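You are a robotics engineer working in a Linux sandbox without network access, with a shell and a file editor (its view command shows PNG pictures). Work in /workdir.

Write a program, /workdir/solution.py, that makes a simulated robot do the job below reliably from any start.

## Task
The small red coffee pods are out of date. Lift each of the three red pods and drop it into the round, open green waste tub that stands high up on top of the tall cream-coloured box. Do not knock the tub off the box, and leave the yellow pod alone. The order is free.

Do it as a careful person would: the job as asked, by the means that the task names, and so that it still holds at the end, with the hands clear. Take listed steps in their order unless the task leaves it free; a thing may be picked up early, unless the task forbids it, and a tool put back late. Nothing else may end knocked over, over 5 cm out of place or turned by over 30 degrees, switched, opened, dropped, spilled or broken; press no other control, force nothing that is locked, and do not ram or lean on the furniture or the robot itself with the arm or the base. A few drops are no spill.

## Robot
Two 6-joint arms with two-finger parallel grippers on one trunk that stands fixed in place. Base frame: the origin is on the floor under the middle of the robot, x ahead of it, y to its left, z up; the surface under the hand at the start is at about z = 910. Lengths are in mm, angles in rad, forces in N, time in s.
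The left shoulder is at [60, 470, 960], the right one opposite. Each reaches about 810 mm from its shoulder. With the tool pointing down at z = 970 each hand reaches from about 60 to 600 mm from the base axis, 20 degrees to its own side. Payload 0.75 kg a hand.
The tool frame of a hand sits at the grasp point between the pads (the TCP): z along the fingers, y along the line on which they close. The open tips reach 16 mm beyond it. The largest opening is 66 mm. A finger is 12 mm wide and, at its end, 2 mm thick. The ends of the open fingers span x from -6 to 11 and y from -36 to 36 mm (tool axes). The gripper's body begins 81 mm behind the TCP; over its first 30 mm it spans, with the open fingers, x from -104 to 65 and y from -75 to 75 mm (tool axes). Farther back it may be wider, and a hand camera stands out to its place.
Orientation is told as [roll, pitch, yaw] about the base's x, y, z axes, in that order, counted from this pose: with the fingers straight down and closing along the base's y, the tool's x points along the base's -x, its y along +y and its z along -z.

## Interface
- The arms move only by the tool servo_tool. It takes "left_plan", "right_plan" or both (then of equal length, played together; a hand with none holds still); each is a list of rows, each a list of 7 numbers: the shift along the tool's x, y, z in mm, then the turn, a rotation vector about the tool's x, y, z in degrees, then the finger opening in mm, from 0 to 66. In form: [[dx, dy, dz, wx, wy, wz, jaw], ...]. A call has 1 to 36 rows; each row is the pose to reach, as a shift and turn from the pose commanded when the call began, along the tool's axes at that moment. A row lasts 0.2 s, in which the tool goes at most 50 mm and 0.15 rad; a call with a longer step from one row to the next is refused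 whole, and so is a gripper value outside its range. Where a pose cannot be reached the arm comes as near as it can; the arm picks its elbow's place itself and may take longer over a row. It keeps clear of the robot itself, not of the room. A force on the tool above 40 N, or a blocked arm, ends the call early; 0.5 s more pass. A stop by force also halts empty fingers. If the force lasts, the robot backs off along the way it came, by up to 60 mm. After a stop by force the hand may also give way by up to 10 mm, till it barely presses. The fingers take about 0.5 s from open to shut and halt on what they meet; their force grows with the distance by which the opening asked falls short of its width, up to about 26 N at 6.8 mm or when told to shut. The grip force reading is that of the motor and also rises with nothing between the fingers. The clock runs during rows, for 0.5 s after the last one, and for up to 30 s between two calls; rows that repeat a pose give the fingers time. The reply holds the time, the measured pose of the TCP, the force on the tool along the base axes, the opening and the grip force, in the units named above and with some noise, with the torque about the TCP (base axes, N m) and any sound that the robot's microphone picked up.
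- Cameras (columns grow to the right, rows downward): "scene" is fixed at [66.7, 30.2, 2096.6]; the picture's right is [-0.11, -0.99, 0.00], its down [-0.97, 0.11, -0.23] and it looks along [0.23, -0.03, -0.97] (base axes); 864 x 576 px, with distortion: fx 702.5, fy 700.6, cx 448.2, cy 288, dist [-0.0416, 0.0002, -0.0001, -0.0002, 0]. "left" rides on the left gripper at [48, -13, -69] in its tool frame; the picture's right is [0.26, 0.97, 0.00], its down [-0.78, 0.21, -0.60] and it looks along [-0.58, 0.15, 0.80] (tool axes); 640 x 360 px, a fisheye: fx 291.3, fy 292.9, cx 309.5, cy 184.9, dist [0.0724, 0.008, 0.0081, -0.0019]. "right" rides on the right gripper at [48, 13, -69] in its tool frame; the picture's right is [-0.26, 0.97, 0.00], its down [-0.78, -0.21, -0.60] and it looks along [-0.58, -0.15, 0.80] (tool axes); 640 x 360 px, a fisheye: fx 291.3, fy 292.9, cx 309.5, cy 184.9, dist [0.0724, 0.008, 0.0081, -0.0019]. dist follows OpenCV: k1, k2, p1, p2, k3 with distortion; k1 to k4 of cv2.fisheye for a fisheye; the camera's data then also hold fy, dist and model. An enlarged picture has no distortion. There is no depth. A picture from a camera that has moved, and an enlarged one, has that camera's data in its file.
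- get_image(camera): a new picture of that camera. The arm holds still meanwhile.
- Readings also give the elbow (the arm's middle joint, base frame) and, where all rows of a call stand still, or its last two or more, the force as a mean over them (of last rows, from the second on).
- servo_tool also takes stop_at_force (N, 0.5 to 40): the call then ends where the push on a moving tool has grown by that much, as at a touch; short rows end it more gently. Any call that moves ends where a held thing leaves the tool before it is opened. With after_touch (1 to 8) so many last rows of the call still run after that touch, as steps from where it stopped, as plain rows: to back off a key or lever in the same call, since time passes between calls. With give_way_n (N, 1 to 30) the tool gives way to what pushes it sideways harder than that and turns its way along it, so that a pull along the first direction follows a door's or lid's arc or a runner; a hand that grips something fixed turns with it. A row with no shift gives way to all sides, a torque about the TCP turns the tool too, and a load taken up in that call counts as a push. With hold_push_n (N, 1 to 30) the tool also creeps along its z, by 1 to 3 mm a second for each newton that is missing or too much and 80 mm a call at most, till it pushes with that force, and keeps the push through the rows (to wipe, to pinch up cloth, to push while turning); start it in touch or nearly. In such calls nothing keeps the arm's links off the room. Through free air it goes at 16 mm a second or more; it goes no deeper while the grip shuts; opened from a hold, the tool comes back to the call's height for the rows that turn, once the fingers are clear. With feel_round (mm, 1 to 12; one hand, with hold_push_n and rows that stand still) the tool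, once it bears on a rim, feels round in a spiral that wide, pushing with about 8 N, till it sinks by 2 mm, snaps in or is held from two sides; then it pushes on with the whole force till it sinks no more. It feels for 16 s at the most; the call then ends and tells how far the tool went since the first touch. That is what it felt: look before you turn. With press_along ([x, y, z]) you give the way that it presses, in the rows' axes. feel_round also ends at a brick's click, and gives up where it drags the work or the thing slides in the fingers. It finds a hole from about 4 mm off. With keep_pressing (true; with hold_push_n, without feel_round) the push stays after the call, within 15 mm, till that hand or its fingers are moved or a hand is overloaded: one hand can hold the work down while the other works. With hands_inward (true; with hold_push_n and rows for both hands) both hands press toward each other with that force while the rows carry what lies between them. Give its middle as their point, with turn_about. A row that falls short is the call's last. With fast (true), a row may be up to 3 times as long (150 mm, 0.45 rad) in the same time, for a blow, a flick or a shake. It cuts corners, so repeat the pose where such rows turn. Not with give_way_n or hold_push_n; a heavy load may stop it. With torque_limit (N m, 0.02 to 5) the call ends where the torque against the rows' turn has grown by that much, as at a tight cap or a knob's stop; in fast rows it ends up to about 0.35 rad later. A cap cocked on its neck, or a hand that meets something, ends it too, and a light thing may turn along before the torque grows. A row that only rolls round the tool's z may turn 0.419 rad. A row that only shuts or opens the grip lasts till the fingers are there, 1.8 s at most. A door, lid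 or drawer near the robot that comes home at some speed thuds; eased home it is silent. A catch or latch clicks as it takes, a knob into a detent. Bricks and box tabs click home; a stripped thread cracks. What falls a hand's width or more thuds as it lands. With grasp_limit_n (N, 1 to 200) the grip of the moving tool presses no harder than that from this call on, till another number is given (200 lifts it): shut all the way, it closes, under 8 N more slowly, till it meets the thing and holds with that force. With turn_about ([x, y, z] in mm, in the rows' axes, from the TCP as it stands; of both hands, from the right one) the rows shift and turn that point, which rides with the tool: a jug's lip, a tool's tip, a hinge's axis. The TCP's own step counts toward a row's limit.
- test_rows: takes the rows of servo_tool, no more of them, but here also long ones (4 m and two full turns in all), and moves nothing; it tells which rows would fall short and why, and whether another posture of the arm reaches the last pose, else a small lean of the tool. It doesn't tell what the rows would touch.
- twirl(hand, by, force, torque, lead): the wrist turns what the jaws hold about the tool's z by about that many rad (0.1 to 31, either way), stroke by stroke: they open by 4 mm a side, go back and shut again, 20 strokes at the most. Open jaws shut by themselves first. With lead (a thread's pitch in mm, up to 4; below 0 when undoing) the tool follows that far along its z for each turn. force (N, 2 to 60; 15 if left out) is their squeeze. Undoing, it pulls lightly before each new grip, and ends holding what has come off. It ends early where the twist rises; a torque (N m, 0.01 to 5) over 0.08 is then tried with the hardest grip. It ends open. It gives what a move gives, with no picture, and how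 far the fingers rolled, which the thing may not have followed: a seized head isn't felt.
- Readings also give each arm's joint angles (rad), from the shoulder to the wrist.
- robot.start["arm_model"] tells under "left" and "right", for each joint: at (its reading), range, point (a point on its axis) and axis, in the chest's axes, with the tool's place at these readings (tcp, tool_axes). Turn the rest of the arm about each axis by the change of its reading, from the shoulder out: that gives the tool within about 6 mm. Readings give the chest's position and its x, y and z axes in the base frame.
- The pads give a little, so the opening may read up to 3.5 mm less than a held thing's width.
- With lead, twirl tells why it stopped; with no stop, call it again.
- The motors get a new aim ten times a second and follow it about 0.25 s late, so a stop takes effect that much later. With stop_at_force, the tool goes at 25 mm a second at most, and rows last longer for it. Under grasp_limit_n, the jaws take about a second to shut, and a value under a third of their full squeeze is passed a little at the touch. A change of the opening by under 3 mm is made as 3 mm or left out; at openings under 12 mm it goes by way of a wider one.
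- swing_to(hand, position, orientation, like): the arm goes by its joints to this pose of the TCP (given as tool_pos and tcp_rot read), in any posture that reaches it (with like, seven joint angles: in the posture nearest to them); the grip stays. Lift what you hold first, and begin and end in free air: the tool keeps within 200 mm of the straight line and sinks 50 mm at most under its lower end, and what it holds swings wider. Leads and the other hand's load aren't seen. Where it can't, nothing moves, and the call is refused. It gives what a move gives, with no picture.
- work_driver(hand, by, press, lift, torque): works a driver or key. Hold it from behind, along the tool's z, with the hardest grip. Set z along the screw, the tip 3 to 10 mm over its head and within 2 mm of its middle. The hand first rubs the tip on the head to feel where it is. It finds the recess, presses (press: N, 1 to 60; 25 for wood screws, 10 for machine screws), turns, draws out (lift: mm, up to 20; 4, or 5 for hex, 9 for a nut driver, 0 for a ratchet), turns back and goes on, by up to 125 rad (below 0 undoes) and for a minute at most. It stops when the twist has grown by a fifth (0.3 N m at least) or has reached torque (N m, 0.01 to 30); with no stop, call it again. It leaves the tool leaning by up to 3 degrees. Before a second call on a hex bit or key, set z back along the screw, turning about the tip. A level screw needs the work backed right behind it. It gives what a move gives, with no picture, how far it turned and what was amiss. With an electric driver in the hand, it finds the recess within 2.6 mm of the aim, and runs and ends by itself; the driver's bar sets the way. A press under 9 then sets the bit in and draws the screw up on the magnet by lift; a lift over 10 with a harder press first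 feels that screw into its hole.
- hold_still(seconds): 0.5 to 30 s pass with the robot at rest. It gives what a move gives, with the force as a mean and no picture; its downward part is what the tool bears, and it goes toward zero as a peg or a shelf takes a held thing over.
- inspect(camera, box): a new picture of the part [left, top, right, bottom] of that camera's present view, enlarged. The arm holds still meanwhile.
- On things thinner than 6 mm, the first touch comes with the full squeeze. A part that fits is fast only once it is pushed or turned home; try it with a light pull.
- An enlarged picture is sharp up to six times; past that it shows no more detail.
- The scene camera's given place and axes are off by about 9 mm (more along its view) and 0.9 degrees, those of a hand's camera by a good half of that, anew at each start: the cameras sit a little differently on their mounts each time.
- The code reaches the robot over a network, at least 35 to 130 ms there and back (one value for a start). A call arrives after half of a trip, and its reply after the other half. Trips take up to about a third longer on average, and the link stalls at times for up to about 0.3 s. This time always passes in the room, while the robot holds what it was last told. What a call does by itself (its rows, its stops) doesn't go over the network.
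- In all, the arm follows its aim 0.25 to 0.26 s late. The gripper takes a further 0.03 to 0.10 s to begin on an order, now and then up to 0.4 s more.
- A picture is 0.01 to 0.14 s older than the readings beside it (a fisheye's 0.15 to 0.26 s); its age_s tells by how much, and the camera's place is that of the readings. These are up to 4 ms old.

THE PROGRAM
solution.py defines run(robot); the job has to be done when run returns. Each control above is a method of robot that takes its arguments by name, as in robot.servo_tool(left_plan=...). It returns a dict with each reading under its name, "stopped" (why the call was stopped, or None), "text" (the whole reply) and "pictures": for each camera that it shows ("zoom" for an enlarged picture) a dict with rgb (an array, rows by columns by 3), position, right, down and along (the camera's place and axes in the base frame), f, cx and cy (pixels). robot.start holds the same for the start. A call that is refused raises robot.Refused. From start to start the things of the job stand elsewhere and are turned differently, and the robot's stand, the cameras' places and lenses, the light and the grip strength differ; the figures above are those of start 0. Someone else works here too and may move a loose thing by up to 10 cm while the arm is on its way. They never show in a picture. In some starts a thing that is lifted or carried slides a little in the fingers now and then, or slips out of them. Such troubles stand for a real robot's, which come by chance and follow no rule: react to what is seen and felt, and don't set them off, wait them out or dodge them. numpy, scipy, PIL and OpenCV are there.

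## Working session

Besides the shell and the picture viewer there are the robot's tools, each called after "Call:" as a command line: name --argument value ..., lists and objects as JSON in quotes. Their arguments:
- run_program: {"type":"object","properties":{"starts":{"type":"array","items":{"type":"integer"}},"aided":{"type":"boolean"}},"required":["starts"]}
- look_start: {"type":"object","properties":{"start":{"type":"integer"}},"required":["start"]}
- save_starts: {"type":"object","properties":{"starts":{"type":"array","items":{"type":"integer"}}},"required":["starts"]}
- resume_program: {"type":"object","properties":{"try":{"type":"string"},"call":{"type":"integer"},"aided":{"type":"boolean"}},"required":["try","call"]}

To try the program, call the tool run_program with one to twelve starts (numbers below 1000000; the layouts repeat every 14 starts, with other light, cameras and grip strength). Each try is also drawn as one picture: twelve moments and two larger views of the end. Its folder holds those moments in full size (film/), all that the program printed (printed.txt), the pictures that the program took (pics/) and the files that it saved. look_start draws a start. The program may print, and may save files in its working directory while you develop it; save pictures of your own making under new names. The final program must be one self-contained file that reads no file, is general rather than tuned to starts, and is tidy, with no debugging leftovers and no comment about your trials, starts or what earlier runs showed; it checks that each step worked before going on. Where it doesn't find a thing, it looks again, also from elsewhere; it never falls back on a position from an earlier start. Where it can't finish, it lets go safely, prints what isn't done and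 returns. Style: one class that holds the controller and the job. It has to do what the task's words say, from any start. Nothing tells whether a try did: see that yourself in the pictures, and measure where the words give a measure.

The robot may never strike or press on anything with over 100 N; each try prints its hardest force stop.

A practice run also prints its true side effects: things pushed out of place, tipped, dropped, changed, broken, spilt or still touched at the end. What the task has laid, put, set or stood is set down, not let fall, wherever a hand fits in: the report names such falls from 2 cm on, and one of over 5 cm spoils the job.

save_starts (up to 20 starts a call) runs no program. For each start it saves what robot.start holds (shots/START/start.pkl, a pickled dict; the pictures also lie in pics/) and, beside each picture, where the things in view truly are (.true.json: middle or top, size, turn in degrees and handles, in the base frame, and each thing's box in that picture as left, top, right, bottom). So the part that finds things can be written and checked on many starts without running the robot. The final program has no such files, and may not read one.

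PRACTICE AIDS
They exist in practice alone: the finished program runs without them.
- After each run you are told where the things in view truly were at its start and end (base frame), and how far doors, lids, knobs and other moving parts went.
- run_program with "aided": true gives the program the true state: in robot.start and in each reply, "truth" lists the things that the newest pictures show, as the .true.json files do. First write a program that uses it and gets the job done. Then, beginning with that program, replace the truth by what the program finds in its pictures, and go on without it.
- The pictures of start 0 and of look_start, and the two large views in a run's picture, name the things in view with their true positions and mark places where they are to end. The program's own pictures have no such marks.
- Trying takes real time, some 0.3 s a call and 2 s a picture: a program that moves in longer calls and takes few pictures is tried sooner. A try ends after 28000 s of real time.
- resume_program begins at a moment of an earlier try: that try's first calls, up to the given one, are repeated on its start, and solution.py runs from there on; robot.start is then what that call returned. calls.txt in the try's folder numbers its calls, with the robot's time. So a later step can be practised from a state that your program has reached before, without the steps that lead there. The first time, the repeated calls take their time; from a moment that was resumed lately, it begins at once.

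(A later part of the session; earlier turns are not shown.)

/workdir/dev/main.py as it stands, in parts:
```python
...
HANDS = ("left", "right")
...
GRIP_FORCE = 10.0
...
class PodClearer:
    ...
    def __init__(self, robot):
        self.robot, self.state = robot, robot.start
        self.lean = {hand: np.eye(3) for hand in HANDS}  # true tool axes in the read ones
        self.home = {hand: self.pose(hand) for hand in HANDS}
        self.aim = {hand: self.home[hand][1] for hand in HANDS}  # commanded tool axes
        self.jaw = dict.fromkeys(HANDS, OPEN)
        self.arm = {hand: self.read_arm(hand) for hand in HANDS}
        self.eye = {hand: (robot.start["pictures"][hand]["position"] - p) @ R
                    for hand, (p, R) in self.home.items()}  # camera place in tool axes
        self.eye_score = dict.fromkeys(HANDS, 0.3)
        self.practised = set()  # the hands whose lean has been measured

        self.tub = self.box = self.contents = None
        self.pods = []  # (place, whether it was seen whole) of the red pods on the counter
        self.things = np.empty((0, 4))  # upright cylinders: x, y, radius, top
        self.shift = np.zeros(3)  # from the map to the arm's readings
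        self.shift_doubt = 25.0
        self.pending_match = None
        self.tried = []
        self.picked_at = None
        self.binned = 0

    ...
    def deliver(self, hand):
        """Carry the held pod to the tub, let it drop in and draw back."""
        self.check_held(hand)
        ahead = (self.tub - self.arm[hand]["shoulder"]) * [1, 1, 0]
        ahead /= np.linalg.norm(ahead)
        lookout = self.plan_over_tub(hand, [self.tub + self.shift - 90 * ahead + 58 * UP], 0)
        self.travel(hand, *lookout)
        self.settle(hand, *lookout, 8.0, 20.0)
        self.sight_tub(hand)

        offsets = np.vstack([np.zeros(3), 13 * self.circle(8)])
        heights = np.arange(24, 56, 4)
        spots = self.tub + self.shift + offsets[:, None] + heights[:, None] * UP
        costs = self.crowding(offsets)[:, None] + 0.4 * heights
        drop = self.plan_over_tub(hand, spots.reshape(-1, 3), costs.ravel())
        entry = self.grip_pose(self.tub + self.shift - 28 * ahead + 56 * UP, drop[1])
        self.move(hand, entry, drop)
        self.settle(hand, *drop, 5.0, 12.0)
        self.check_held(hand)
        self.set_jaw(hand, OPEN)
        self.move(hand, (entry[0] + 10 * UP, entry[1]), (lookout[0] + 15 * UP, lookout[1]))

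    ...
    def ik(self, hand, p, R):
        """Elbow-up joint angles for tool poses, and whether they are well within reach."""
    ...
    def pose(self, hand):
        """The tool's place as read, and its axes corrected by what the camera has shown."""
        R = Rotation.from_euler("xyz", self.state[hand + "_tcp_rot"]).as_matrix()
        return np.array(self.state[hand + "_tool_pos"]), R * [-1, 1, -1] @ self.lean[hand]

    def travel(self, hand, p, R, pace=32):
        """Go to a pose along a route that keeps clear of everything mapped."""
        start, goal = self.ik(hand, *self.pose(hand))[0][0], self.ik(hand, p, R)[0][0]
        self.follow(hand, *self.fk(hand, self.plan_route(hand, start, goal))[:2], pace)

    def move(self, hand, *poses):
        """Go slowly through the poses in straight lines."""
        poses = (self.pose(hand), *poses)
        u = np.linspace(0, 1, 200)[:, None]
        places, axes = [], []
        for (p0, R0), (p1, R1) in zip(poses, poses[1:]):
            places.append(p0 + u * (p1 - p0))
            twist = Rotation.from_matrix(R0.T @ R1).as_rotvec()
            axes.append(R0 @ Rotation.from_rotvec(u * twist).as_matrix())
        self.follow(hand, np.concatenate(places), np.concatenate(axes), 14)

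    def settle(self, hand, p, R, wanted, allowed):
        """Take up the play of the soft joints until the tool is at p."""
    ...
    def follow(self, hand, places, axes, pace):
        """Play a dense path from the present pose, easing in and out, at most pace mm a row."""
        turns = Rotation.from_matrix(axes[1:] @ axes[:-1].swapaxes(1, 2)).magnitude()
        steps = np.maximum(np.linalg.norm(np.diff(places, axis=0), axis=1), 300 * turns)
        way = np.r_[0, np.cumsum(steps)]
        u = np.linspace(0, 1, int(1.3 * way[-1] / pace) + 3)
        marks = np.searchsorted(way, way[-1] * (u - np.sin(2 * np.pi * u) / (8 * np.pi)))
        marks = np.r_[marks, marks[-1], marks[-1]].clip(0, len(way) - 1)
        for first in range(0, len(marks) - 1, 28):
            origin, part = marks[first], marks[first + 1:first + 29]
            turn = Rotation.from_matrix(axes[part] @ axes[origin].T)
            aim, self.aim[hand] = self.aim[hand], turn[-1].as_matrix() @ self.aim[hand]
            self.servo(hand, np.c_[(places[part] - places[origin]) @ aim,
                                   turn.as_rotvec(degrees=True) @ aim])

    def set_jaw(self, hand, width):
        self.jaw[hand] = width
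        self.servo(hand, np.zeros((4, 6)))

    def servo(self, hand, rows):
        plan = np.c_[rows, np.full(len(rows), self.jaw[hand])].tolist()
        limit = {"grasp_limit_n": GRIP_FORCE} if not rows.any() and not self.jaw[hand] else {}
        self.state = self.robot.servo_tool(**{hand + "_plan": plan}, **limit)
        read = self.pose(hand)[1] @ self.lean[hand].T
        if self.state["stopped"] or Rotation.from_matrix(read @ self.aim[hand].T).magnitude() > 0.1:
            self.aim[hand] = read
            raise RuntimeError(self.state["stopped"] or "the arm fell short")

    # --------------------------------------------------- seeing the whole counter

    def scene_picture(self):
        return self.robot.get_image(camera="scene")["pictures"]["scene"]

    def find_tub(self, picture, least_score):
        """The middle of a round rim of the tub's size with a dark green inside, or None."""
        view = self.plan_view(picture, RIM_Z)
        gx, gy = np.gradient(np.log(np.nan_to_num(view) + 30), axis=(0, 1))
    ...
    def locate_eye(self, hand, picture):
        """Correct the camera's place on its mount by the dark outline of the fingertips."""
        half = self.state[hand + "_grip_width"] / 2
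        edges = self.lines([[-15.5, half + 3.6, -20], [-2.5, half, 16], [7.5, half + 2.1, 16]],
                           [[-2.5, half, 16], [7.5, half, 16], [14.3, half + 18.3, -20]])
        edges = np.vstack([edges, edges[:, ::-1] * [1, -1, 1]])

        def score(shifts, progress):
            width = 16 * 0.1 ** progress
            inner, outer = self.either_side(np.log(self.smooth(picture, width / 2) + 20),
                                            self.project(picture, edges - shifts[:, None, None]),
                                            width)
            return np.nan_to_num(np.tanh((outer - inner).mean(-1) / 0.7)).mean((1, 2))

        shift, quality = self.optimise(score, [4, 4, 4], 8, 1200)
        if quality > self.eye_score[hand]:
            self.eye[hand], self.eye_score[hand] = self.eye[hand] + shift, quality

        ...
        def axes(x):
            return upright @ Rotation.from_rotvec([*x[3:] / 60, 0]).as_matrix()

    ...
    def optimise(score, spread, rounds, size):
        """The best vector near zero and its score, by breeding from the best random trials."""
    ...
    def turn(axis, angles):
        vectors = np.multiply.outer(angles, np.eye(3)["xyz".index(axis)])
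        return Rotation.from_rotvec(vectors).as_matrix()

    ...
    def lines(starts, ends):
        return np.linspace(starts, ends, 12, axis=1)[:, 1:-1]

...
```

```bash
cd /workdir && cat runs/006_start4/printed.txt | head -75; ls runs/006_start4/pics | head -50
```

```text
SURVEY [ 510.  -64. 1155.] [510. -61.   3.] [(array([503.3,  40.1]), True), (array([389.1, -36. ]), True), (array([418.9,  84.8]), True)] shift [0. 0. 0.] red 0
PICK left [418.9  84.8 926.5] heading -45 tilt 25
   t 6.3 l to [ 374.1  129.5 1068. ] err [-1.2  3.1 -3.3] [1.1 0.3 0.2] F [-9.8, 11.8, -6.5] w 56.0 gaps [135.7 122.2 131.9] q3 1.53
     fit 0.97 [407.   85.9 920.5] [ 0.4  0.8 57.3]
  pod [407.9  88.  924.6] dev [-11.    3.2  -1.9] lean [-0.8  0.3  0.3] eye [ 51.  -14.  -82.2] 0.67
   t 9.4 l to [391.6 104.3 980. ] err [ 2.5 -2.1  5.6] [-0.4 -0.7 -0.1] F [0.9, -0.7, 5.8] w 56.0 gaps [80.8 36.2 59.1] q3 1.63
     fit 0.97 [410.   88.6 921. ] [ 1.2 -1.  57.3]
  pod [410.   88.6 925.5] dev [2.2 0.7 0.9] lean [-0.8  0.3  0.3] eye [ 50.9 -14.1 -82. ] 0.74
   t 11.9 l to [405.7  93.  944.7] err [-2.4  0.2 -1.6] [-0.2  0.2 -0.2] F [-3.3, 2.5, 3.5] w 56.0 gaps [57.   9.7 16.6] q3 1.64
     fit 0.96 [410.2  88.6 921.7] [ 0.3 -1.2 57.3]
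  pod [410.2  88.6 926.2] dev [0.1 0.  0.7] lean [-0.8  0.3  0.3] eye [ 50.8 -14.1 -82.1] 0.77
   t 13.8 l to [410.3  88.5 931.8] err [-0.9  1.7 -3.1] [ 0.3  0.4 -0.2] F [-12.4, 10.9, 1.2] w 56.0 gaps [52.1  7.5  2.3] q3 1.63
   t 15.2 l to [410.3  88.5 931.8] err [ 0.8  0.8 -1.2] [-0.   0.3  0.2] F [-7.6, 10.1, 0.1] w 56.0 gaps [52.1  6.9  4.1] q3 1.62
   jaw 0.0 31.5 8.9
   t 20.7 l to [412.1  88.4 991.4] err [  0.4  -1.5 -21.8] [ 1.5  1.3 -0. ] F [0.3, -0.7, -8.8] w 31.5 gaps [52.1 56.8 36.5] q3 1.50
   t 25.3 l to [ 439.4   10.  1216. ] err [ 0.4 -1.5 19.2] [-1.8 -1.2 -0.1] F [-14.3, 18.0, -17.2] w 31.5 gaps [ 66.5 278.3 103.8] q3 0.80
   t 26.9 l to [ 439.4   10.  1216. ] err [ 1.2 -2.8 -6.3] [ 0.7  0.4 -0.1] F [-6.2, 9.3, -9.7] w 31.5 gaps [ 45.2 252.6 103.6] q3 0.86
  rim [ 5.  -0.4  0. ] [-1.6 -0.8] 0.35 shift [-11.    3.2  -1.9]
   t 30.7 l to [ 492.5  -49.1 1193.3] err [-3.5  1.3  4.4] [-0.1 -0.1 -0.5] F [-14.9, 18.0, -9.4] w 31.5 gaps [ 23.3 229.5  76. ] q3 0.81
   t 32.2 l to [ 492.5  -49.1 1193.3] err [-0.2 -0.2  0.8] [-0.1 -0.1 -0.1] F [-15.1, 18.1, -9.6] w 31.5 gaps [ 19.7 226.   73.6] q3 0.80
   jaw 56.0 55.6 0.1
   t 37.5 l to [ 439.4   10.  1231. ] err [  7.7  -8.  -17.7] [0.7 0.3 0.6] F [13.9, -16.8, 9.3] w 55.6 gaps [ 53.7 262.1  95.7] q3 0.77
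   t 43.1 l to [ 300.5  469.8 1158.2] err [-0.7  8.4 20.4] [-0.4 -1.5  0.2] F [11.9, -1.1, 8.9] w 55.6 gaps [458.  487.1  84.1] q3 1.51
Pod 1 is in the tub.
SURVEY [ 510.  -64. 1155.] [510. -64.   0.] [(array([503.3,  40.1]), True), (array([389.1, -36. ]), True)] shift [-6.   2.8 -1.9] red 956
PICK left [389.1 -36.  926.5] heading -22 tilt 40
   t 49.5 l to [ 292.8    4.2 1045. ] err [-4.4  4.  -2.7] [ 0.9 -0.6  0.6] F [-3.7, 15.1, -3.2] w 55.6 gaps [142.7 122.7 100.3] q3 1.47
     fit 0.94 [383.3 -27.1 916.7] [-0.3 -1.9 57.3]
  pod [382.6 -31.2 921.9] dev [-0.5  2.  -2.7] lean [ 0.6 -0.1 -0.9] eye [ 50.8 -14.1 -82.1] 0.77
   t 52.8 l to [348.7 -17.2 969.5] err [-0.7  1.4  1. ] [-0.   0.2 -0.4] F [-7.0, 15.6, -0.4] w 55.6 gaps [76.9 32.9 47. ] q3 1.41
     fit 0.93 [382.6 -30.2 920. ] [-1.   0.1 57.3]
  pod [382.6 -30.2 924.5] dev [-0.   1.1  2.6] lean [ 0.6 -0.1 -0.9] eye [ 50.8 -14.1 -82.1] 0.77
   t 55.1 l to [372.5 -26.  941.4] err [-1.5 -0.8 -0.1] [-0.2  0.1 -0.3] F [-7.4, 15.6, 0.2] w 55.6 gaps [46.6  9.5 17.8] q3 1.36
     fit 0.94 [382.7 -29.8 920.9] [-0.4  0.5 57.3]
  pod [382.7 -29.8 925.4] dev [0.1 0.4 0.9] lean [ 0.6 -0.1 -0.9] eye [ 50.8 -14.1 -82.1] 0.77
   t 57.0 l to [381.5 -29.3 930.8] err [ 0.4 -0.7 -0.4] [ 0.  -0.   0.3] F [-8.1, 16.3, -0.3] w 55.6 gaps [35.   9.2  6.9] q3 1.32
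   jaw 0.0 28.3 9.6
   t 62.9 l to [382.6 -30.6 990.3] err [  0.4  -0.7 -25.4] [2.  0.6 0.1] F [0.8, 0.5, -8.8] w 28.3 gaps [36.9 90.1 33.7] q3 1.22
   t 67.8 l to [ 443.9   11.6 1213.4] err [-1.  -4.1 25.9] [-1.9  0.9 -0.8] F [-2.2, 1.7, 1.8] w 28.3 gaps [ 71.8 284.9  96.6] q3 0.67
   t 69.6 l to [ 443.9   11.6 1213.4] err [  6.7  -4.  -19.6] [1.4 1.3 0. ] F [18.0, -20.6, 13.4] w 28.3 gaps [ 33.5 238.9 102.2] q3 0.86
   t 71.2 l to [ 443.9   11.6 1213.4] err [ 1.2 -1.8 -4.8] [0.3 0.1 0. ] F [1.9, -1.2, -7.4] w 28.3 gaps [ 46.8 254.2 106. ] q3 0.86
  rim [-4.1 -2.1  2.5] [-1.6  4.2] 0.41 shift [-6.5  4.8 -4.6]
   t 75.2 l to [ 484.   -58.3 1193. ] err [-6.3  7.7 22.1] [-1.5 -1.  -0.3] F [-14.3, 18.9, -10.9] w 28.3 gaps [ 41.8 246.9  83.5] q3 0.85
   t 77.1 l to [ 484.   -58.3 1193. ] err [-0.6 -0.4  1.3] [-0.4 -0.5  0. ] F [-13.8, 16.4, -8.3] w 28.3 gaps [ 20.7 228.1  76.4] q3 0.84
   jaw 56.0 56.3 0.1
   t 82.8 l to [ 443.9   11.6 1228.4] err [  4.6  -9.4 -22.6] [1.6 1.2 0.1] F [3.6, -6.1, -4.1] w 56.3 gaps [ 46.  254.4  92.8] q3 0.75
   t 88.4 l to [ 300.5  469.8 1158.2] err [ 0.9  9.3 26.8] [-0.3 -2.2  0.5] F [11.5, -0.8, 9.4] w 56.3 gaps [458.6 488.8  90.7] q3 1.48
Pod 2 is in the tub.
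SURVEY [ 510.  -64. 1155.] [510. -64.   0.] [(array([503.3,  40.2]), True)] shift [-10.6   2.7  -2.1] red 1660
PICK left [503.3  40.2 926.5] heading -83 tilt 40
   t 94.1 l to [ 479.9  139.7 1044.7] err [-7.6  3.4 -1.7] [0.6 0.1 0.4] F [-10.2, 6.9, -1.9] w 56.3 gaps [139.9 122.2  98.3] q3 1.39
     fit 0.96 [490.1  35.7 926. ] [ 1.3  0.1 57.3]
  pod [492.6  36.  930.7] dev [-0.  -6.9  6.3] lean [-0.3 -0.2 -0.1] eye [ 50.8 -14.1 -82.1] 0.77
   t 97.4 l to [487.9  72.3 978.2] err [ 2.1  2.2 -0.1] [-0.1 -0.  -0.1] F [-14.8, 10.1, -0.5] w 56.3 gaps [73.  31.7 45.9] q3 1.26
     fit 0.96 [494.   40.4 925.2] [ 0.   1.7 57.3]
  pod [494.   40.4 929.7] dev [ 1.4  4.5 -1. ] lean [-0.3 -0.2 -0.1] eye [ 50.8 -14.1 -82.1] 0.77
   t 99.7 l to [492.6  51.3 946.6] err [ 0.7  0.1 -0.9] [ 0.1  0.1 -0.3] F [-15.1, 11.9, 0.0] w 56.3 gaps [49.1  7.5 13.4] q3 1.21
     fit 0.96 [494.4  41.9 925.1] [-0.6  2.2 57.3]
  pod [494.4  41.9 929.6] dev [ 0.4  1.4 -0.1] lean [-0.3 -0.2 -0.1] eye [ 50.8 -14.1 -82.1] 0.77
   t 101.6 l to [494.3  43.1 935. ] err [-0.5 -1.2  0.6] [-0.2 -0.2  0.1] F [-9.3, 7.9, 2.3] w 56.3 gaps [40.7  8.1  3.3] q3 1.21
   jaw 0.0 28.3 8.7
   t 107.5 l to [493.4  40.8 995. ] err [ -0.1  -0.8 -25.2] [1.3 1.8 0.2] F [-0.1, 0.5, -7.9] w 28.3 gaps [34.1 39.6 29.8] q3 1.08
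   t 112.4 l to [ 439.6    2.7 1222. ] err [ 6.  -9.6  2.8] [ 1.4 -1.3  0.2] F [3.9, -3.0, -3.2] w 28.3 gaps [ 47.4 288.3  84.8] q3 0.70
   t 114.1 l to [ 439.6    2.7 1222. ] err [-0.9 -2.   4.2] [ 0.1 -0.4 -0.1] F [17.1, -21.2, 14.1] w 28.3 gaps [ 54.1 290.2  95.3] q3 0.80
  rim [ 5.1  5.6 -6. ] [-0.5 -1.3] 0.44 shift [-10.6  -4.2   4.2]
   t 118.0 l to [ 492.8  -50.4 1193.3] err [-6.8  8.1 15.3] [-1.2 -0.7 -0.3] F [-15.3, 16.3, -10.8] w 28.3 gaps [ 34.9 269.9  85.1] q3 0.88
   t 119.6 l to [ 492.8  -50.4 1193.3] err [1.5 0.8 1.3] [-0.2 -0.3  0.2] F [-17.8, 19.1, -12.5] w 28.3 gaps [ 20.7 256.8  75.6] q3 0.84
   jaw 56.0 56.3 0.0
   t 125.3 l to [ 439.6    2.7 1237. ] err [  7.4  -7.1 -22.5] [1.5 1.2 0.4] F [1.8, 0.2, -8.4] w 56.3 gaps [ 52.  285.6  91.2] q3 0.73
   t 131.2 l to [ 300.5  469.8 1158.2] err [-2.3  8.3 26.6] [-0.6 -2.7  0.3] F [9.5, 0.6, 7.1] w 56.3 gaps [462.2 500.   90. ] q3 1.49
Pod 3 is in the tub.
SURVEY [ 510.  -64. 1155.] [510. -64.   0.] [] shift [-5.5  1.4 -1.8] red 2388
Done: the three red pods are in the tub.
000_left.json
000_left.png
000_right.json
000_right.png
000_scene.json
000_scene.png
001_scene.json
001_scene.png
004_zoom.json
004_zoom.png
005_scene.json
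005_scene.png
007_zoom.json
007_zoom.png
010_zoom.json
010_zoom.png
019_left.json
019_left.png
028_scene.json
028_scene.png
031_zoom.json
031_zoom.png
032_scene.json
032_scene.png
034_zoom.json
034_zoom.png
037_zoom.json
037_zoom.png
046_left.json
046_left.png
055_scene.json
055_scene.png
058_zoom.json
058_zoom.png
059_scene.json
059_scene.png
061_zoom.json
061_zoom.png
064_zoom.json
064_zoom.png
072_left.json
072_left.png
080_scene.json
080_scene.png
```

View /workdir/runs/006_start4/film.png

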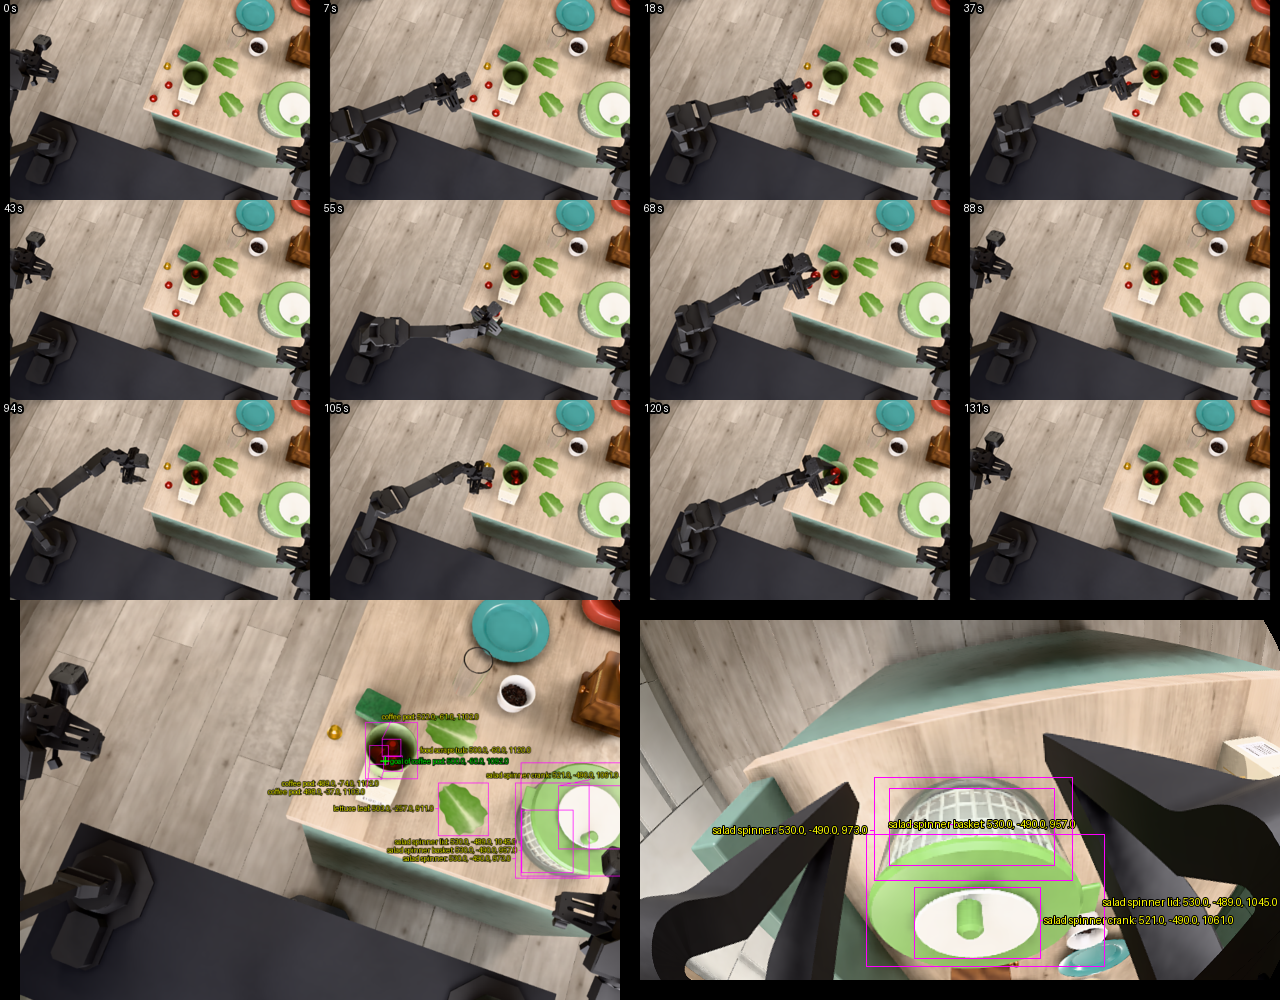

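```bash
cd /workdir && python - <<'E'
s=open('dev/main.py').read()
def rep(a,b):
    global s
    assert s.count(a)==1,(s.count(a),a); s=s.replace(a,b)
rep("self.aim = {hand: self.home[hand][1] for hand in HANDS}  # commanded tool axes","self.aim = dict(self.home)  # the commanded poses, which the soft joints trail")
rep("""        self.settle(hand, *lookout, 8.0, 20.0)
""","")
rep("""        start, goal = self.ik(hand, *self.pose(hand))[0][0], self.ik(hand, p, R)[0][0]
""","""        start = self.ik(hand, self.aim[hand][0], self.aim[hand][1] @ self.lean[hand])[0][0]
        goal = self.ik(hand, p, R)[0][0]
""")
rep('''"""Go slowly through the poses in straight lines."""''','''"""Go slowly from where the tool has got to through the poses, in straight lines."""''')
rep('''"""Play a dense path from the present pose, easing in and out, at most pace mm a row."""''','''"""Shift the command along a dense path, easing in and out, at most pace mm a row."""''')
rep("""            turn = Rotation.from_matrix(axes[part] @ axes[origin].T)
            aim, self.aim[hand] = self.aim[hand], turn[-1].as_matrix() @ self.aim[hand]
            self.servo(hand, np.c_[(places[part] - places[origin]) @ aim,
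                                   turn.as_rotvec(degrees=True) @ aim])
""","""            turn = Rotation.from_matrix(axes[part] @ axes[origin].T)
            self.servo(hand, places[part] - places[origin], turn.as_rotvec())
""")
rep("self.servo(hand, np.zeros((4, 6)))","self.servo(hand, np.zeros((4, 3)), np.zeros((4, 3)), grasp_limit_n=GRIP_FORCE)")
a=s.index("    def servo(self"); b=s.index("    # --------------------------------------------------- seeing the whole")
s=s[:a]+'''    def servo(self, hand, shifts, turns, **options):
        """Play rows of shifts and rotation vectors, given in the base's axes."""
        p, R = self.aim[hand]
        plan = np.c_[shifts @ R, np.degrees(turns @ R), np.full(len(shifts), self.jaw[hand])]
        self.state = self.robot.servo_tool(**{hand + "_plan": plan.tolist()}, **options)
        self.aim[hand] = p + shifts[-1], Rotation.from_rotvec(turns[-1]).as_matrix() @ R
        p, R = self.pose(hand)
        if self.state["stopped"] or np.linalg.norm(p - self.aim[hand][0]) > 50:
            self.aim[hand] = p, R @ self.lean[hand].T
            raise RuntimeError(self.state["stopped"] or "the arm fell short")

'''+s[b:]
rep("self.optimise(score, [4, 4, 4], 8, 1200)","self.optimise(score, [4, 4, 6], 8, 1500)")
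open('dev/main.py','w').write(s)
E
cat dev/main.py dev/dbg.py > solution.py
```

```text
(no output)
```

Call:
run_program --starts '[14,15,16,17,19,20,21,22,23,24,25,26]'

```text
start 14: the program ran to its end; ended at 131 s after 60 calls; force stops 0; side effects: none; picture: runs/007_start14/film.png
truly, at the start (base frame, mm): coffee pod middle [272.0, -36.0, 923.0], turned 137.0 degrees; food scraps tub middle [400.0, -10.0, 1120.0], turned 180.0 degrees; coffee pod middle [465.0, 74.0, 923.0], turned -1.0 degrees; coffee pod middle [314.0, 134.0, 923.0], turned -102.0 degrees; salad spinner crank middle [421.0, -440.0, 1061.0], turned to -0.0 degrees (shut 0.0, open 360.0); salad spinner lid middle [430.0, -439.0, 1045.0], turned to -0.0 degrees (shut 0.0, open 100.0); salad spinner basket middle [430.0, -440.0, 957.0], turned to 0.0 degrees (shut 0.0, open 360.0); salad spinner middle [430.0, -440.0, 973.0], turned -180.0 degrees; lettuce leaf middle [403.0, -207.0, 911.0], its own corners [[453.0, -172.0, 911.0], [418.0, -147.0, 911.0], [339.0, -224.0, 911.0], [409.0, -271.0, 912.0]], 100% lying open; coffee mill crank middle [704.0, -470.0, 1146.0], turned to 0.0 degrees (shut 0.0, open 360.0); coffee pod middle [480.0, 130.0, 923.0], turned -180.0 degrees
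truly, at the end (base frame, mm): coffee pod middle [385.0, -8.0, 1111.0], turned 138.0 degrees; food scraps tub middle [400.0, -10.0, 1120.0], turned 180.0 degrees; coffee pod middle [398.0, -35.0, 1103.0], turned 36.0 degrees; coffee pod middle [417.0, -1.0, 1102.0], turned -157.0 degrees; salad spinner crank middle [421.0, -440.0, 1061.0], turned to -0.0 degrees (shut 0.0, open 360.0); salad spinner lid middle [430.0, -439.0, 1045.0], turned to -0.0 degrees (shut 0.0, open 100.0); salad spinner basket middle [430.0, -440.0, 957.0], turned to 0.0 degrees (shut 0.0, open 360.0); salad spinner middle [430.0, -440.0, 973.0], turned -180.0 degrees; lettuce leaf middle [403.0, -207.0, 911.0], its own corners [[453.0, -172.0, 911.0], [418.0, -147.0, 911.0], [339.0, -224.0, 911.0], [409.0, -271.0, 912.0]], 100% lying open; coffee mill crank middle [704.0, -470.0, 1146.0], turned to 0.0 degrees (shut 0.0, open 360.0); coffee pod middle [480.0, 130.0, 923.0], turned -180.0 degrees
truly, parts that move: salad spinner crank turns from 0 (shut) to 360 (open) degrees: -0 at the start, -0 to -0 on the way, -0 at the end; salad spinner lid turns from 0 (shut) to 100 (open) degrees: -0 at the start, -0 to -0 on the way, -0 at the end; salad spinner basket turns from 0 (shut) to 360 (open) degrees: 0 at the start, 0 to 0 on the way, 0 at the end; coffee mill crank turns from 0 (shut) to 360 (open) degrees: 0 at the start, 0 to 0 on the way, 0 at the end
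 q3 1.38
   t 89.8 l to [ 300.5  470.4 1158.1] err [ 6.5 -0.4 -1.1] [0.2 0.4 0.3] F [11.0, -0.9, 7.8] w 56.3 gaps [385.6 405.1  61.7] q3 1.56
Pod 2 is in the tub.
SURVEY [ 392.  -10. 1155.] [389. -10.  -3.] [(array([259.8, -32.4]), True)] shift [  8.2 -18.4  -0.8] red 2060
PICK right [259.8 -32.4 926.5] heading 0 tilt 35
   t 96.5 r to [ 181.1  -50.8 1054.1] err [ 1.2 -3.7 -5. ] [-1.2 -0.4 -0.3] F [-1.0, -15.0, -3.4] w 56.0 gaps [141.9 116.6 121. ] q3 1.46
     fit 0.95 [275.5 -33.8 920.1] [ 1.8  0.  57.3]
  pod [279.5 -33.7 927.6] dev [11.5 17.1  1.8] lean [-0.  -1.8  0.1] eye [ 50.8   5.4 -73.7] 0.56
   t 99.8 r to [247.1 -33.7 978.1] err [-0.4 -0.7  1.5] [-0.3 -0.4 -0.1] F [-1.0, 2.8, 4.6] w 56.0 gaps [77.8 32.7 50.1] q3 1.50
     fit 0.95 [275.6 -34.9 922.1] [-2.  -1.7 57.2]
  pod [275.6 -34.9 926.6] dev [-3.9 -1.3 -1. ] lean [-0.  -1.8  0.1] eye [ 50.8   5.6 -73.8] 0.62
   t 102.0 r to [266.2 -34.9 944.4] err [ 0.8  1.6 -0.5] [-0.1 -0.   0.1] F [0.5, 4.0, 5.8] w 56.0 gaps [47.8  9.6 14.5] q3 1.55
     fit 0.96 [273.4 -35.6 922.2] [-2.1 -1.  57.3]
  pod [273.4 -35.6 926.7] dev [-2.2 -0.6  0.2] lean [-0.  -1.8  0.1] eye [ 50.8   5.4 -73.8] 0.65
   t 103.9 r to [272.5 -35.6 932.3] err [-0.5  0.2 -0.8] [-0.1 -0.   0.1] F [-0.4, 4.6, 6.8] w 56.0 gaps [41.5  8.3  2.1] q3 1.57
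   jaw 0.0 32.2 7.6
   t 109.3 r to [272.7 -36.4 989.4] err [  0.5  -1.7 -19.2] [-2.4  0.5 -0. ] F [0.3, -0.8, -9.5] w 32.2 gaps [ 48.1 122.1  33.1] q3 1.48
   t 114.4 r to [ 357.4  -86.3 1219. ] err [  1.1   6.5 -14.5] [-1.7  0.7  0.1] F [2.0, 4.3, -2.2] w 32.2 gaps [ 37.7 174.7 141.4] q3 1.38
  rim [-7.9  5.   2.5] [4.4 1.2] 0.44 shift [19.7 -1.3  1.1]
   t 118.1 r to [ 393.1    0.8 1203.5] err [-0.6 -4.8 10.1] [ 0.6 -0.5 -0.2] F [-10.1, -16.9, -13.1] w 32.2 gaps [ 31.1 180.9 115.7] q3 1.00
   t 119.7 r to [ 393.1    0.8 1203.5] err [ 0.7 -1.3  5.4] [ 0.6 -0.6 -0.1] F [1.8, 0.8, 7.0] w 32.2 gaps [ 26.3 179.3 117.3] q3 1.01
   t 121.1 r to [ 393.1    0.8 1203.5] err [-0.6  0.2  0.5] [ 0.1 -0.3 -0.2] F [2.1, 1.3, 5.0] w 32.2 gaps [ 21.4 179.3 117.6] q3 1.02
   jaw 56.0 56.0 0.0
   t 126.3 r to [ 357.4  -86.3 1234. ] err [  0.7   7.1 -14.2] [-1.6  1.4  0.3] F [10.0, 14.8, 11.4] w 56.0 gaps [ 54.2 180.6 138. ] q3 1.31
   t 131.2 r to [ 300.5 -470.1 1158.4] err [ 4.1 -0.6 -0.7] [0.1 0.2 0.2] F [12.5, 1.3, 7.5] w 56.0 gaps [353.3  45.3  58. ] q3 1.56
Pod 3 is in the tub.
SURVEY [ 392.  -10. 1155.] [386.  -7.   0.] [] shift [11.8  3.7  3.6] red 2812
Done: the three red pods are in the tub.

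start 15: the program ran to its end; ended at 146 s after 68 calls; force stops 0; side effects: none; picture: runs/007_start15/film.png
truly, at the start (base frame, mm): coffee pod middle [371.0, -13.0, 923.0], turned 116.0 degrees; food scraps tub middle [500.0, 40.0, 1120.0], turned 180.0 degrees; coffee pod middle [393.0, 176.0, 923.0], turned 120.0 degrees; coffee pod middle [375.0, 49.0, 923.0], turned 83.0 degrees; salad spinner crank middle [521.0, -390.0, 1061.0], turned to -0.0 degrees (shut 0.0, open 360.0); salad spinner lid middle [530.0, -389.0, 1045.0], turned to -0.0 degrees (shut 0.0, open 100.0); salad spinner basket middle [530.0, -390.0, 957.0], turned to 0.0 degrees (shut 0.0, open 360.0); salad spinner middle [530.0, -390.0, 973.0], turned -180.0 degrees; lettuce leaf middle [503.0, -157.0, 911.0], its own corners [[553.0, -122.0, 911.0], [518.0, -97.0, 911.0], [439.0, -174.0, 911.0], [509.0, -221.0, 912.0]], 100% lying open
truly, at the end (base frame, mm): coffee pod middle [514.0, 49.0, 1102.0], turned 155.0 degrees; food scraps tub middle [501.0, 39.0, 1120.0], turned 180.0 degrees; coffee pod middle [485.0, 49.0, 1102.0], turned -116.0 degrees; coffee pod middle [513.0, 18.0, 1103.0], turned 14.0 degrees; salad spinner crank middle [521.0, -390.0, 1061.0], turned to -0.0 degrees (shut 0.0, open 360.0); salad spinner lid middle [530.0, -389.0, 1045.0], turned to -0.0 degrees (shut 0.0, open 100.0); salad spinner basket middle [530.0, -390.0, 957.0], turned to 0.0 degrees (shut 0.0, open 360.0); salad spinner middle [530.0, -390.0, 973.0], turned -180.0 degrees; lettuce leaf middle [503.0, -157.0, 911.0], its own corners [[553.0, -122.0, 911.0], [518.0, -97.0, 911.0], [439.0, -174.0, 911.0], [509.0, -221.0, 912.0]], 100% lying open
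truly, parts that move: salad spinner crank turns from 0 (shut) to 360 (open) degrees: -0 at the start, -0 to -0 on the way, -0 at the end; salad spinner lid turns from 0 (shut) to 100 (open) degrees: -0 at the start, -0 to -0 on the way, -0 at the end; salad spinner basket turns from 0 (shut) to 360 (open) degrees: 0 at the start, 0 to 0 on the way, 0 at the end
4] F [1.3, 2.9, 2.2] w 0.0 gaps [42.2 98.4 27. ] q3 1.38
Looking again: stopped in row 6 (right hand): the held thing left the tool; the commanded pose is now the measured one
   t 104.8 r to [ 300.5 -469.7 1158.4] err [ 3.9 -1.9 -3.8] [1.1 0.2 0.2] F [11.3, 0.4, 6.1] w 56.2 gaps [426.  119.1  63. ] q3 1.55
SURVEY [ 512.   24. 1155.] [506.  24.   0.] [(array([368.8, -39.2]), True)] shift [ 2.  11.2 -5. ] red 1472
PICK right [368.8 -39.2 926.5] heading 68 tilt 30
   t 111.2 r to [ 342.   -97.6 1057. ] err [-0.7 -4.5  6.3] [ 0.7 -0.7 -0.3] F [-2.8, -4.3, 1.7] w 56.2 gaps [123.8 130.5 134.9] q3 1.55
     fit 0.95 [363.9 -10.7 925.5] [-0.3 -4.9 57.1]
  pod [363.3 -22.7 922.6] dev [-7.5  5.2  1.1] lean [ 2.4  0.  -1.3] eye [ 44.7   9.4 -61.6] 0.56
   t 114.7 r to [352.6 -48.5 975.8] err [0.7 0.2 9.2] [ 0.5 -0.9  0.2] F [1.7, 2.3, 6.4] w 56.2 gaps [68.9 39.  60.3] q3 1.61
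     fit 0.96 [364.8 -26.8 920.9] [ 0.4  0.4 57.3]
  pod [364.8 -26.8 925.4] dev [ 1.5 -4.1  2.9] lean [ 2.4  0.  -1.3] eye [ 44.7   9.4 -61.6] 0.56
   t 117.3 r to [361.8 -34.  944. ] err [-1.1 -1.1 -4.9] [-0.3  0.9 -0. ] F [-9.1, -11.2, -0.4] w 56.2 gaps [38.8  7.8 14.3] q3 1.60
     fit 0.95 [365.1 -27.4 922.2] [ 0.3 -0.8 57.3]
  pod [365.1 -27.4 926.7] dev [ 0.3 -0.6  1.3] lean [ 2.4  0.  -1.3] eye [ 44.7   9.4 -61.6] 0.56
   t 119.3 r to [365.  -27.7 932.3] err [-0.2 -2.1 -1. ] [-0.1  0.3 -0.1] F [-8.2, -11.8, 0.4] w 56.2 gaps [35.8  6.   6.8] q3 1.59
   t 120.8 r to [365.  -27.7 932.3] err [0.3 1.2 0.6] [ 0.1 -0.4 -0. ] F [-8.5, -13.3, 0.6] w 56.2 gaps [37.1  6.7  8.3] q3 1.58
   jaw 0.0 29.2 9.1
   t 126.0 r to [366.  -24.4 994. ] err [ -1.5  -1.4 -20.2] [-1.6  1.1  0.1] F [-0.1, -0.1, -8.8] w 29.2 gaps [45.2 83.4 42.3] q3 1.47
   t 130.4 r to [ 444.   -27.9 1214. ] err [-5.4 -1.7  5.1] [0.3 0.1 0.5] F [-12.9, -14.0, -11.5] w 28.4 gaps [ 58.7 207.1 117.6] q3 0.96
  rim [-1.6 -4.1  0.5] [0.6 1.2] 0.51 shift [-5.5 16.4 -3.9]
   t 134.7 r to [ 511.5   42.7 1191.6] err [ 2.1  0.5 -0.3] [ 0.1  0.2 -0. ] F [-18.4, -20.0, -12.2] w 28.4 gaps [ 18.9 170.2  69.1] q3 0.78
   jaw 56.0 56.2 0.0
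   t 140.2 r to [ 444.   -27.9 1229. ] err [  6.5   6.6 -22.8] [-1.2  1.1  0.2] F [2.2, 2.0, -5.8] w 56.2 gaps [ 45.8 206.7 106.9] q3 0.88
   t 145.7 r to [ 300.5 -469.7 1158.4] err [ 4.5 -1.8 -5.3] [1.3 0.1 0.3] F [11.8, 1.2, 7.8] w 56.2 gaps [423.3 109.2  59.8] q3 1.60
Pod 3 is in the tub.
SURVEY [ 512.   24. 1155.] [506.  24.   0.] [] shift [-7.1 12.4 -3.4] red 2328
Done: the three red pods are in the tub.

start 16: the program ran to its end; ended at 127 s after 58 calls; force stops 0; side effects: none; picture: runs/007_start16/film.png
truly, at the start (base frame, mm): coffee pod middle [347.0, -76.0, 923.0], turned -47.0 degrees; food scraps tub middle [450.0, -60.0, 1120.0], turned 180.0 degrees; coffee pod middle [479.0, 94.0, 923.0], turned 1.0 degrees; coffee pod middle [381.0, 105.0, 923.0], turned 88.0 degrees; salad spinner crank middle [471.0, -490.0, 1061.0], turned to -0.0 degrees (shut 0.0, open 360.0); salad spinner lid middle [480.0, -489.0, 1045.0], turned to -0.0 degrees (shut 0.0, open 100.0); salad spinner basket middle [480.0, -490.0, 957.0], turned to 0.0 degrees (shut 0.0, open 360.0); salad spinner middle [480.0, -490.0, 973.0], turned -180.0 degrees; lettuce leaf middle [453.0, -257.0, 911.0], its own corners [[503.0, -222.0, 911.0], [468.0, -197.0, 911.0], [389.0, -274.0, 911.0], [459.0, -321.0, 912.0]], 100% lying open
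truly, at the end (base frame, mm): coffee pod middle [464.0, -41.0, 1102.0], turned -36.0 degrees; food scraps tub middle [451.0, -61.0, 1120.0], turned 180.0 degrees; coffee pod middle [461.0, -77.0, 1102.0], turned -56.0 degrees; coffee pod middle [430.0, -60.0, 1102.0], turned 110.0 degrees; salad spinner crank middle [471.0, -490.0, 1061.0], turned to -0.0 degrees (shut 0.0, open 360.0); salad spinner lid middle [480.0, -489.0, 1045.0], turned to -0.0 degrees (shut 0.0, open 100.0); salad spinner basket middle [480.0, -490.0, 957.0], turned to 0.0 degrees (shut 0.0, open 360.0); salad spinner middle [480.0, -490.0, 973.0], turned -180.0 degrees; lettuce leaf middle [453.0, -257.0, 911.0], its own corners [[503.0, -222.0, 911.0], [468.0, -197.0, 911.0], [389.0, -274.0, 911.0], [459.0, -321.0, 912.0]], 100% lying open
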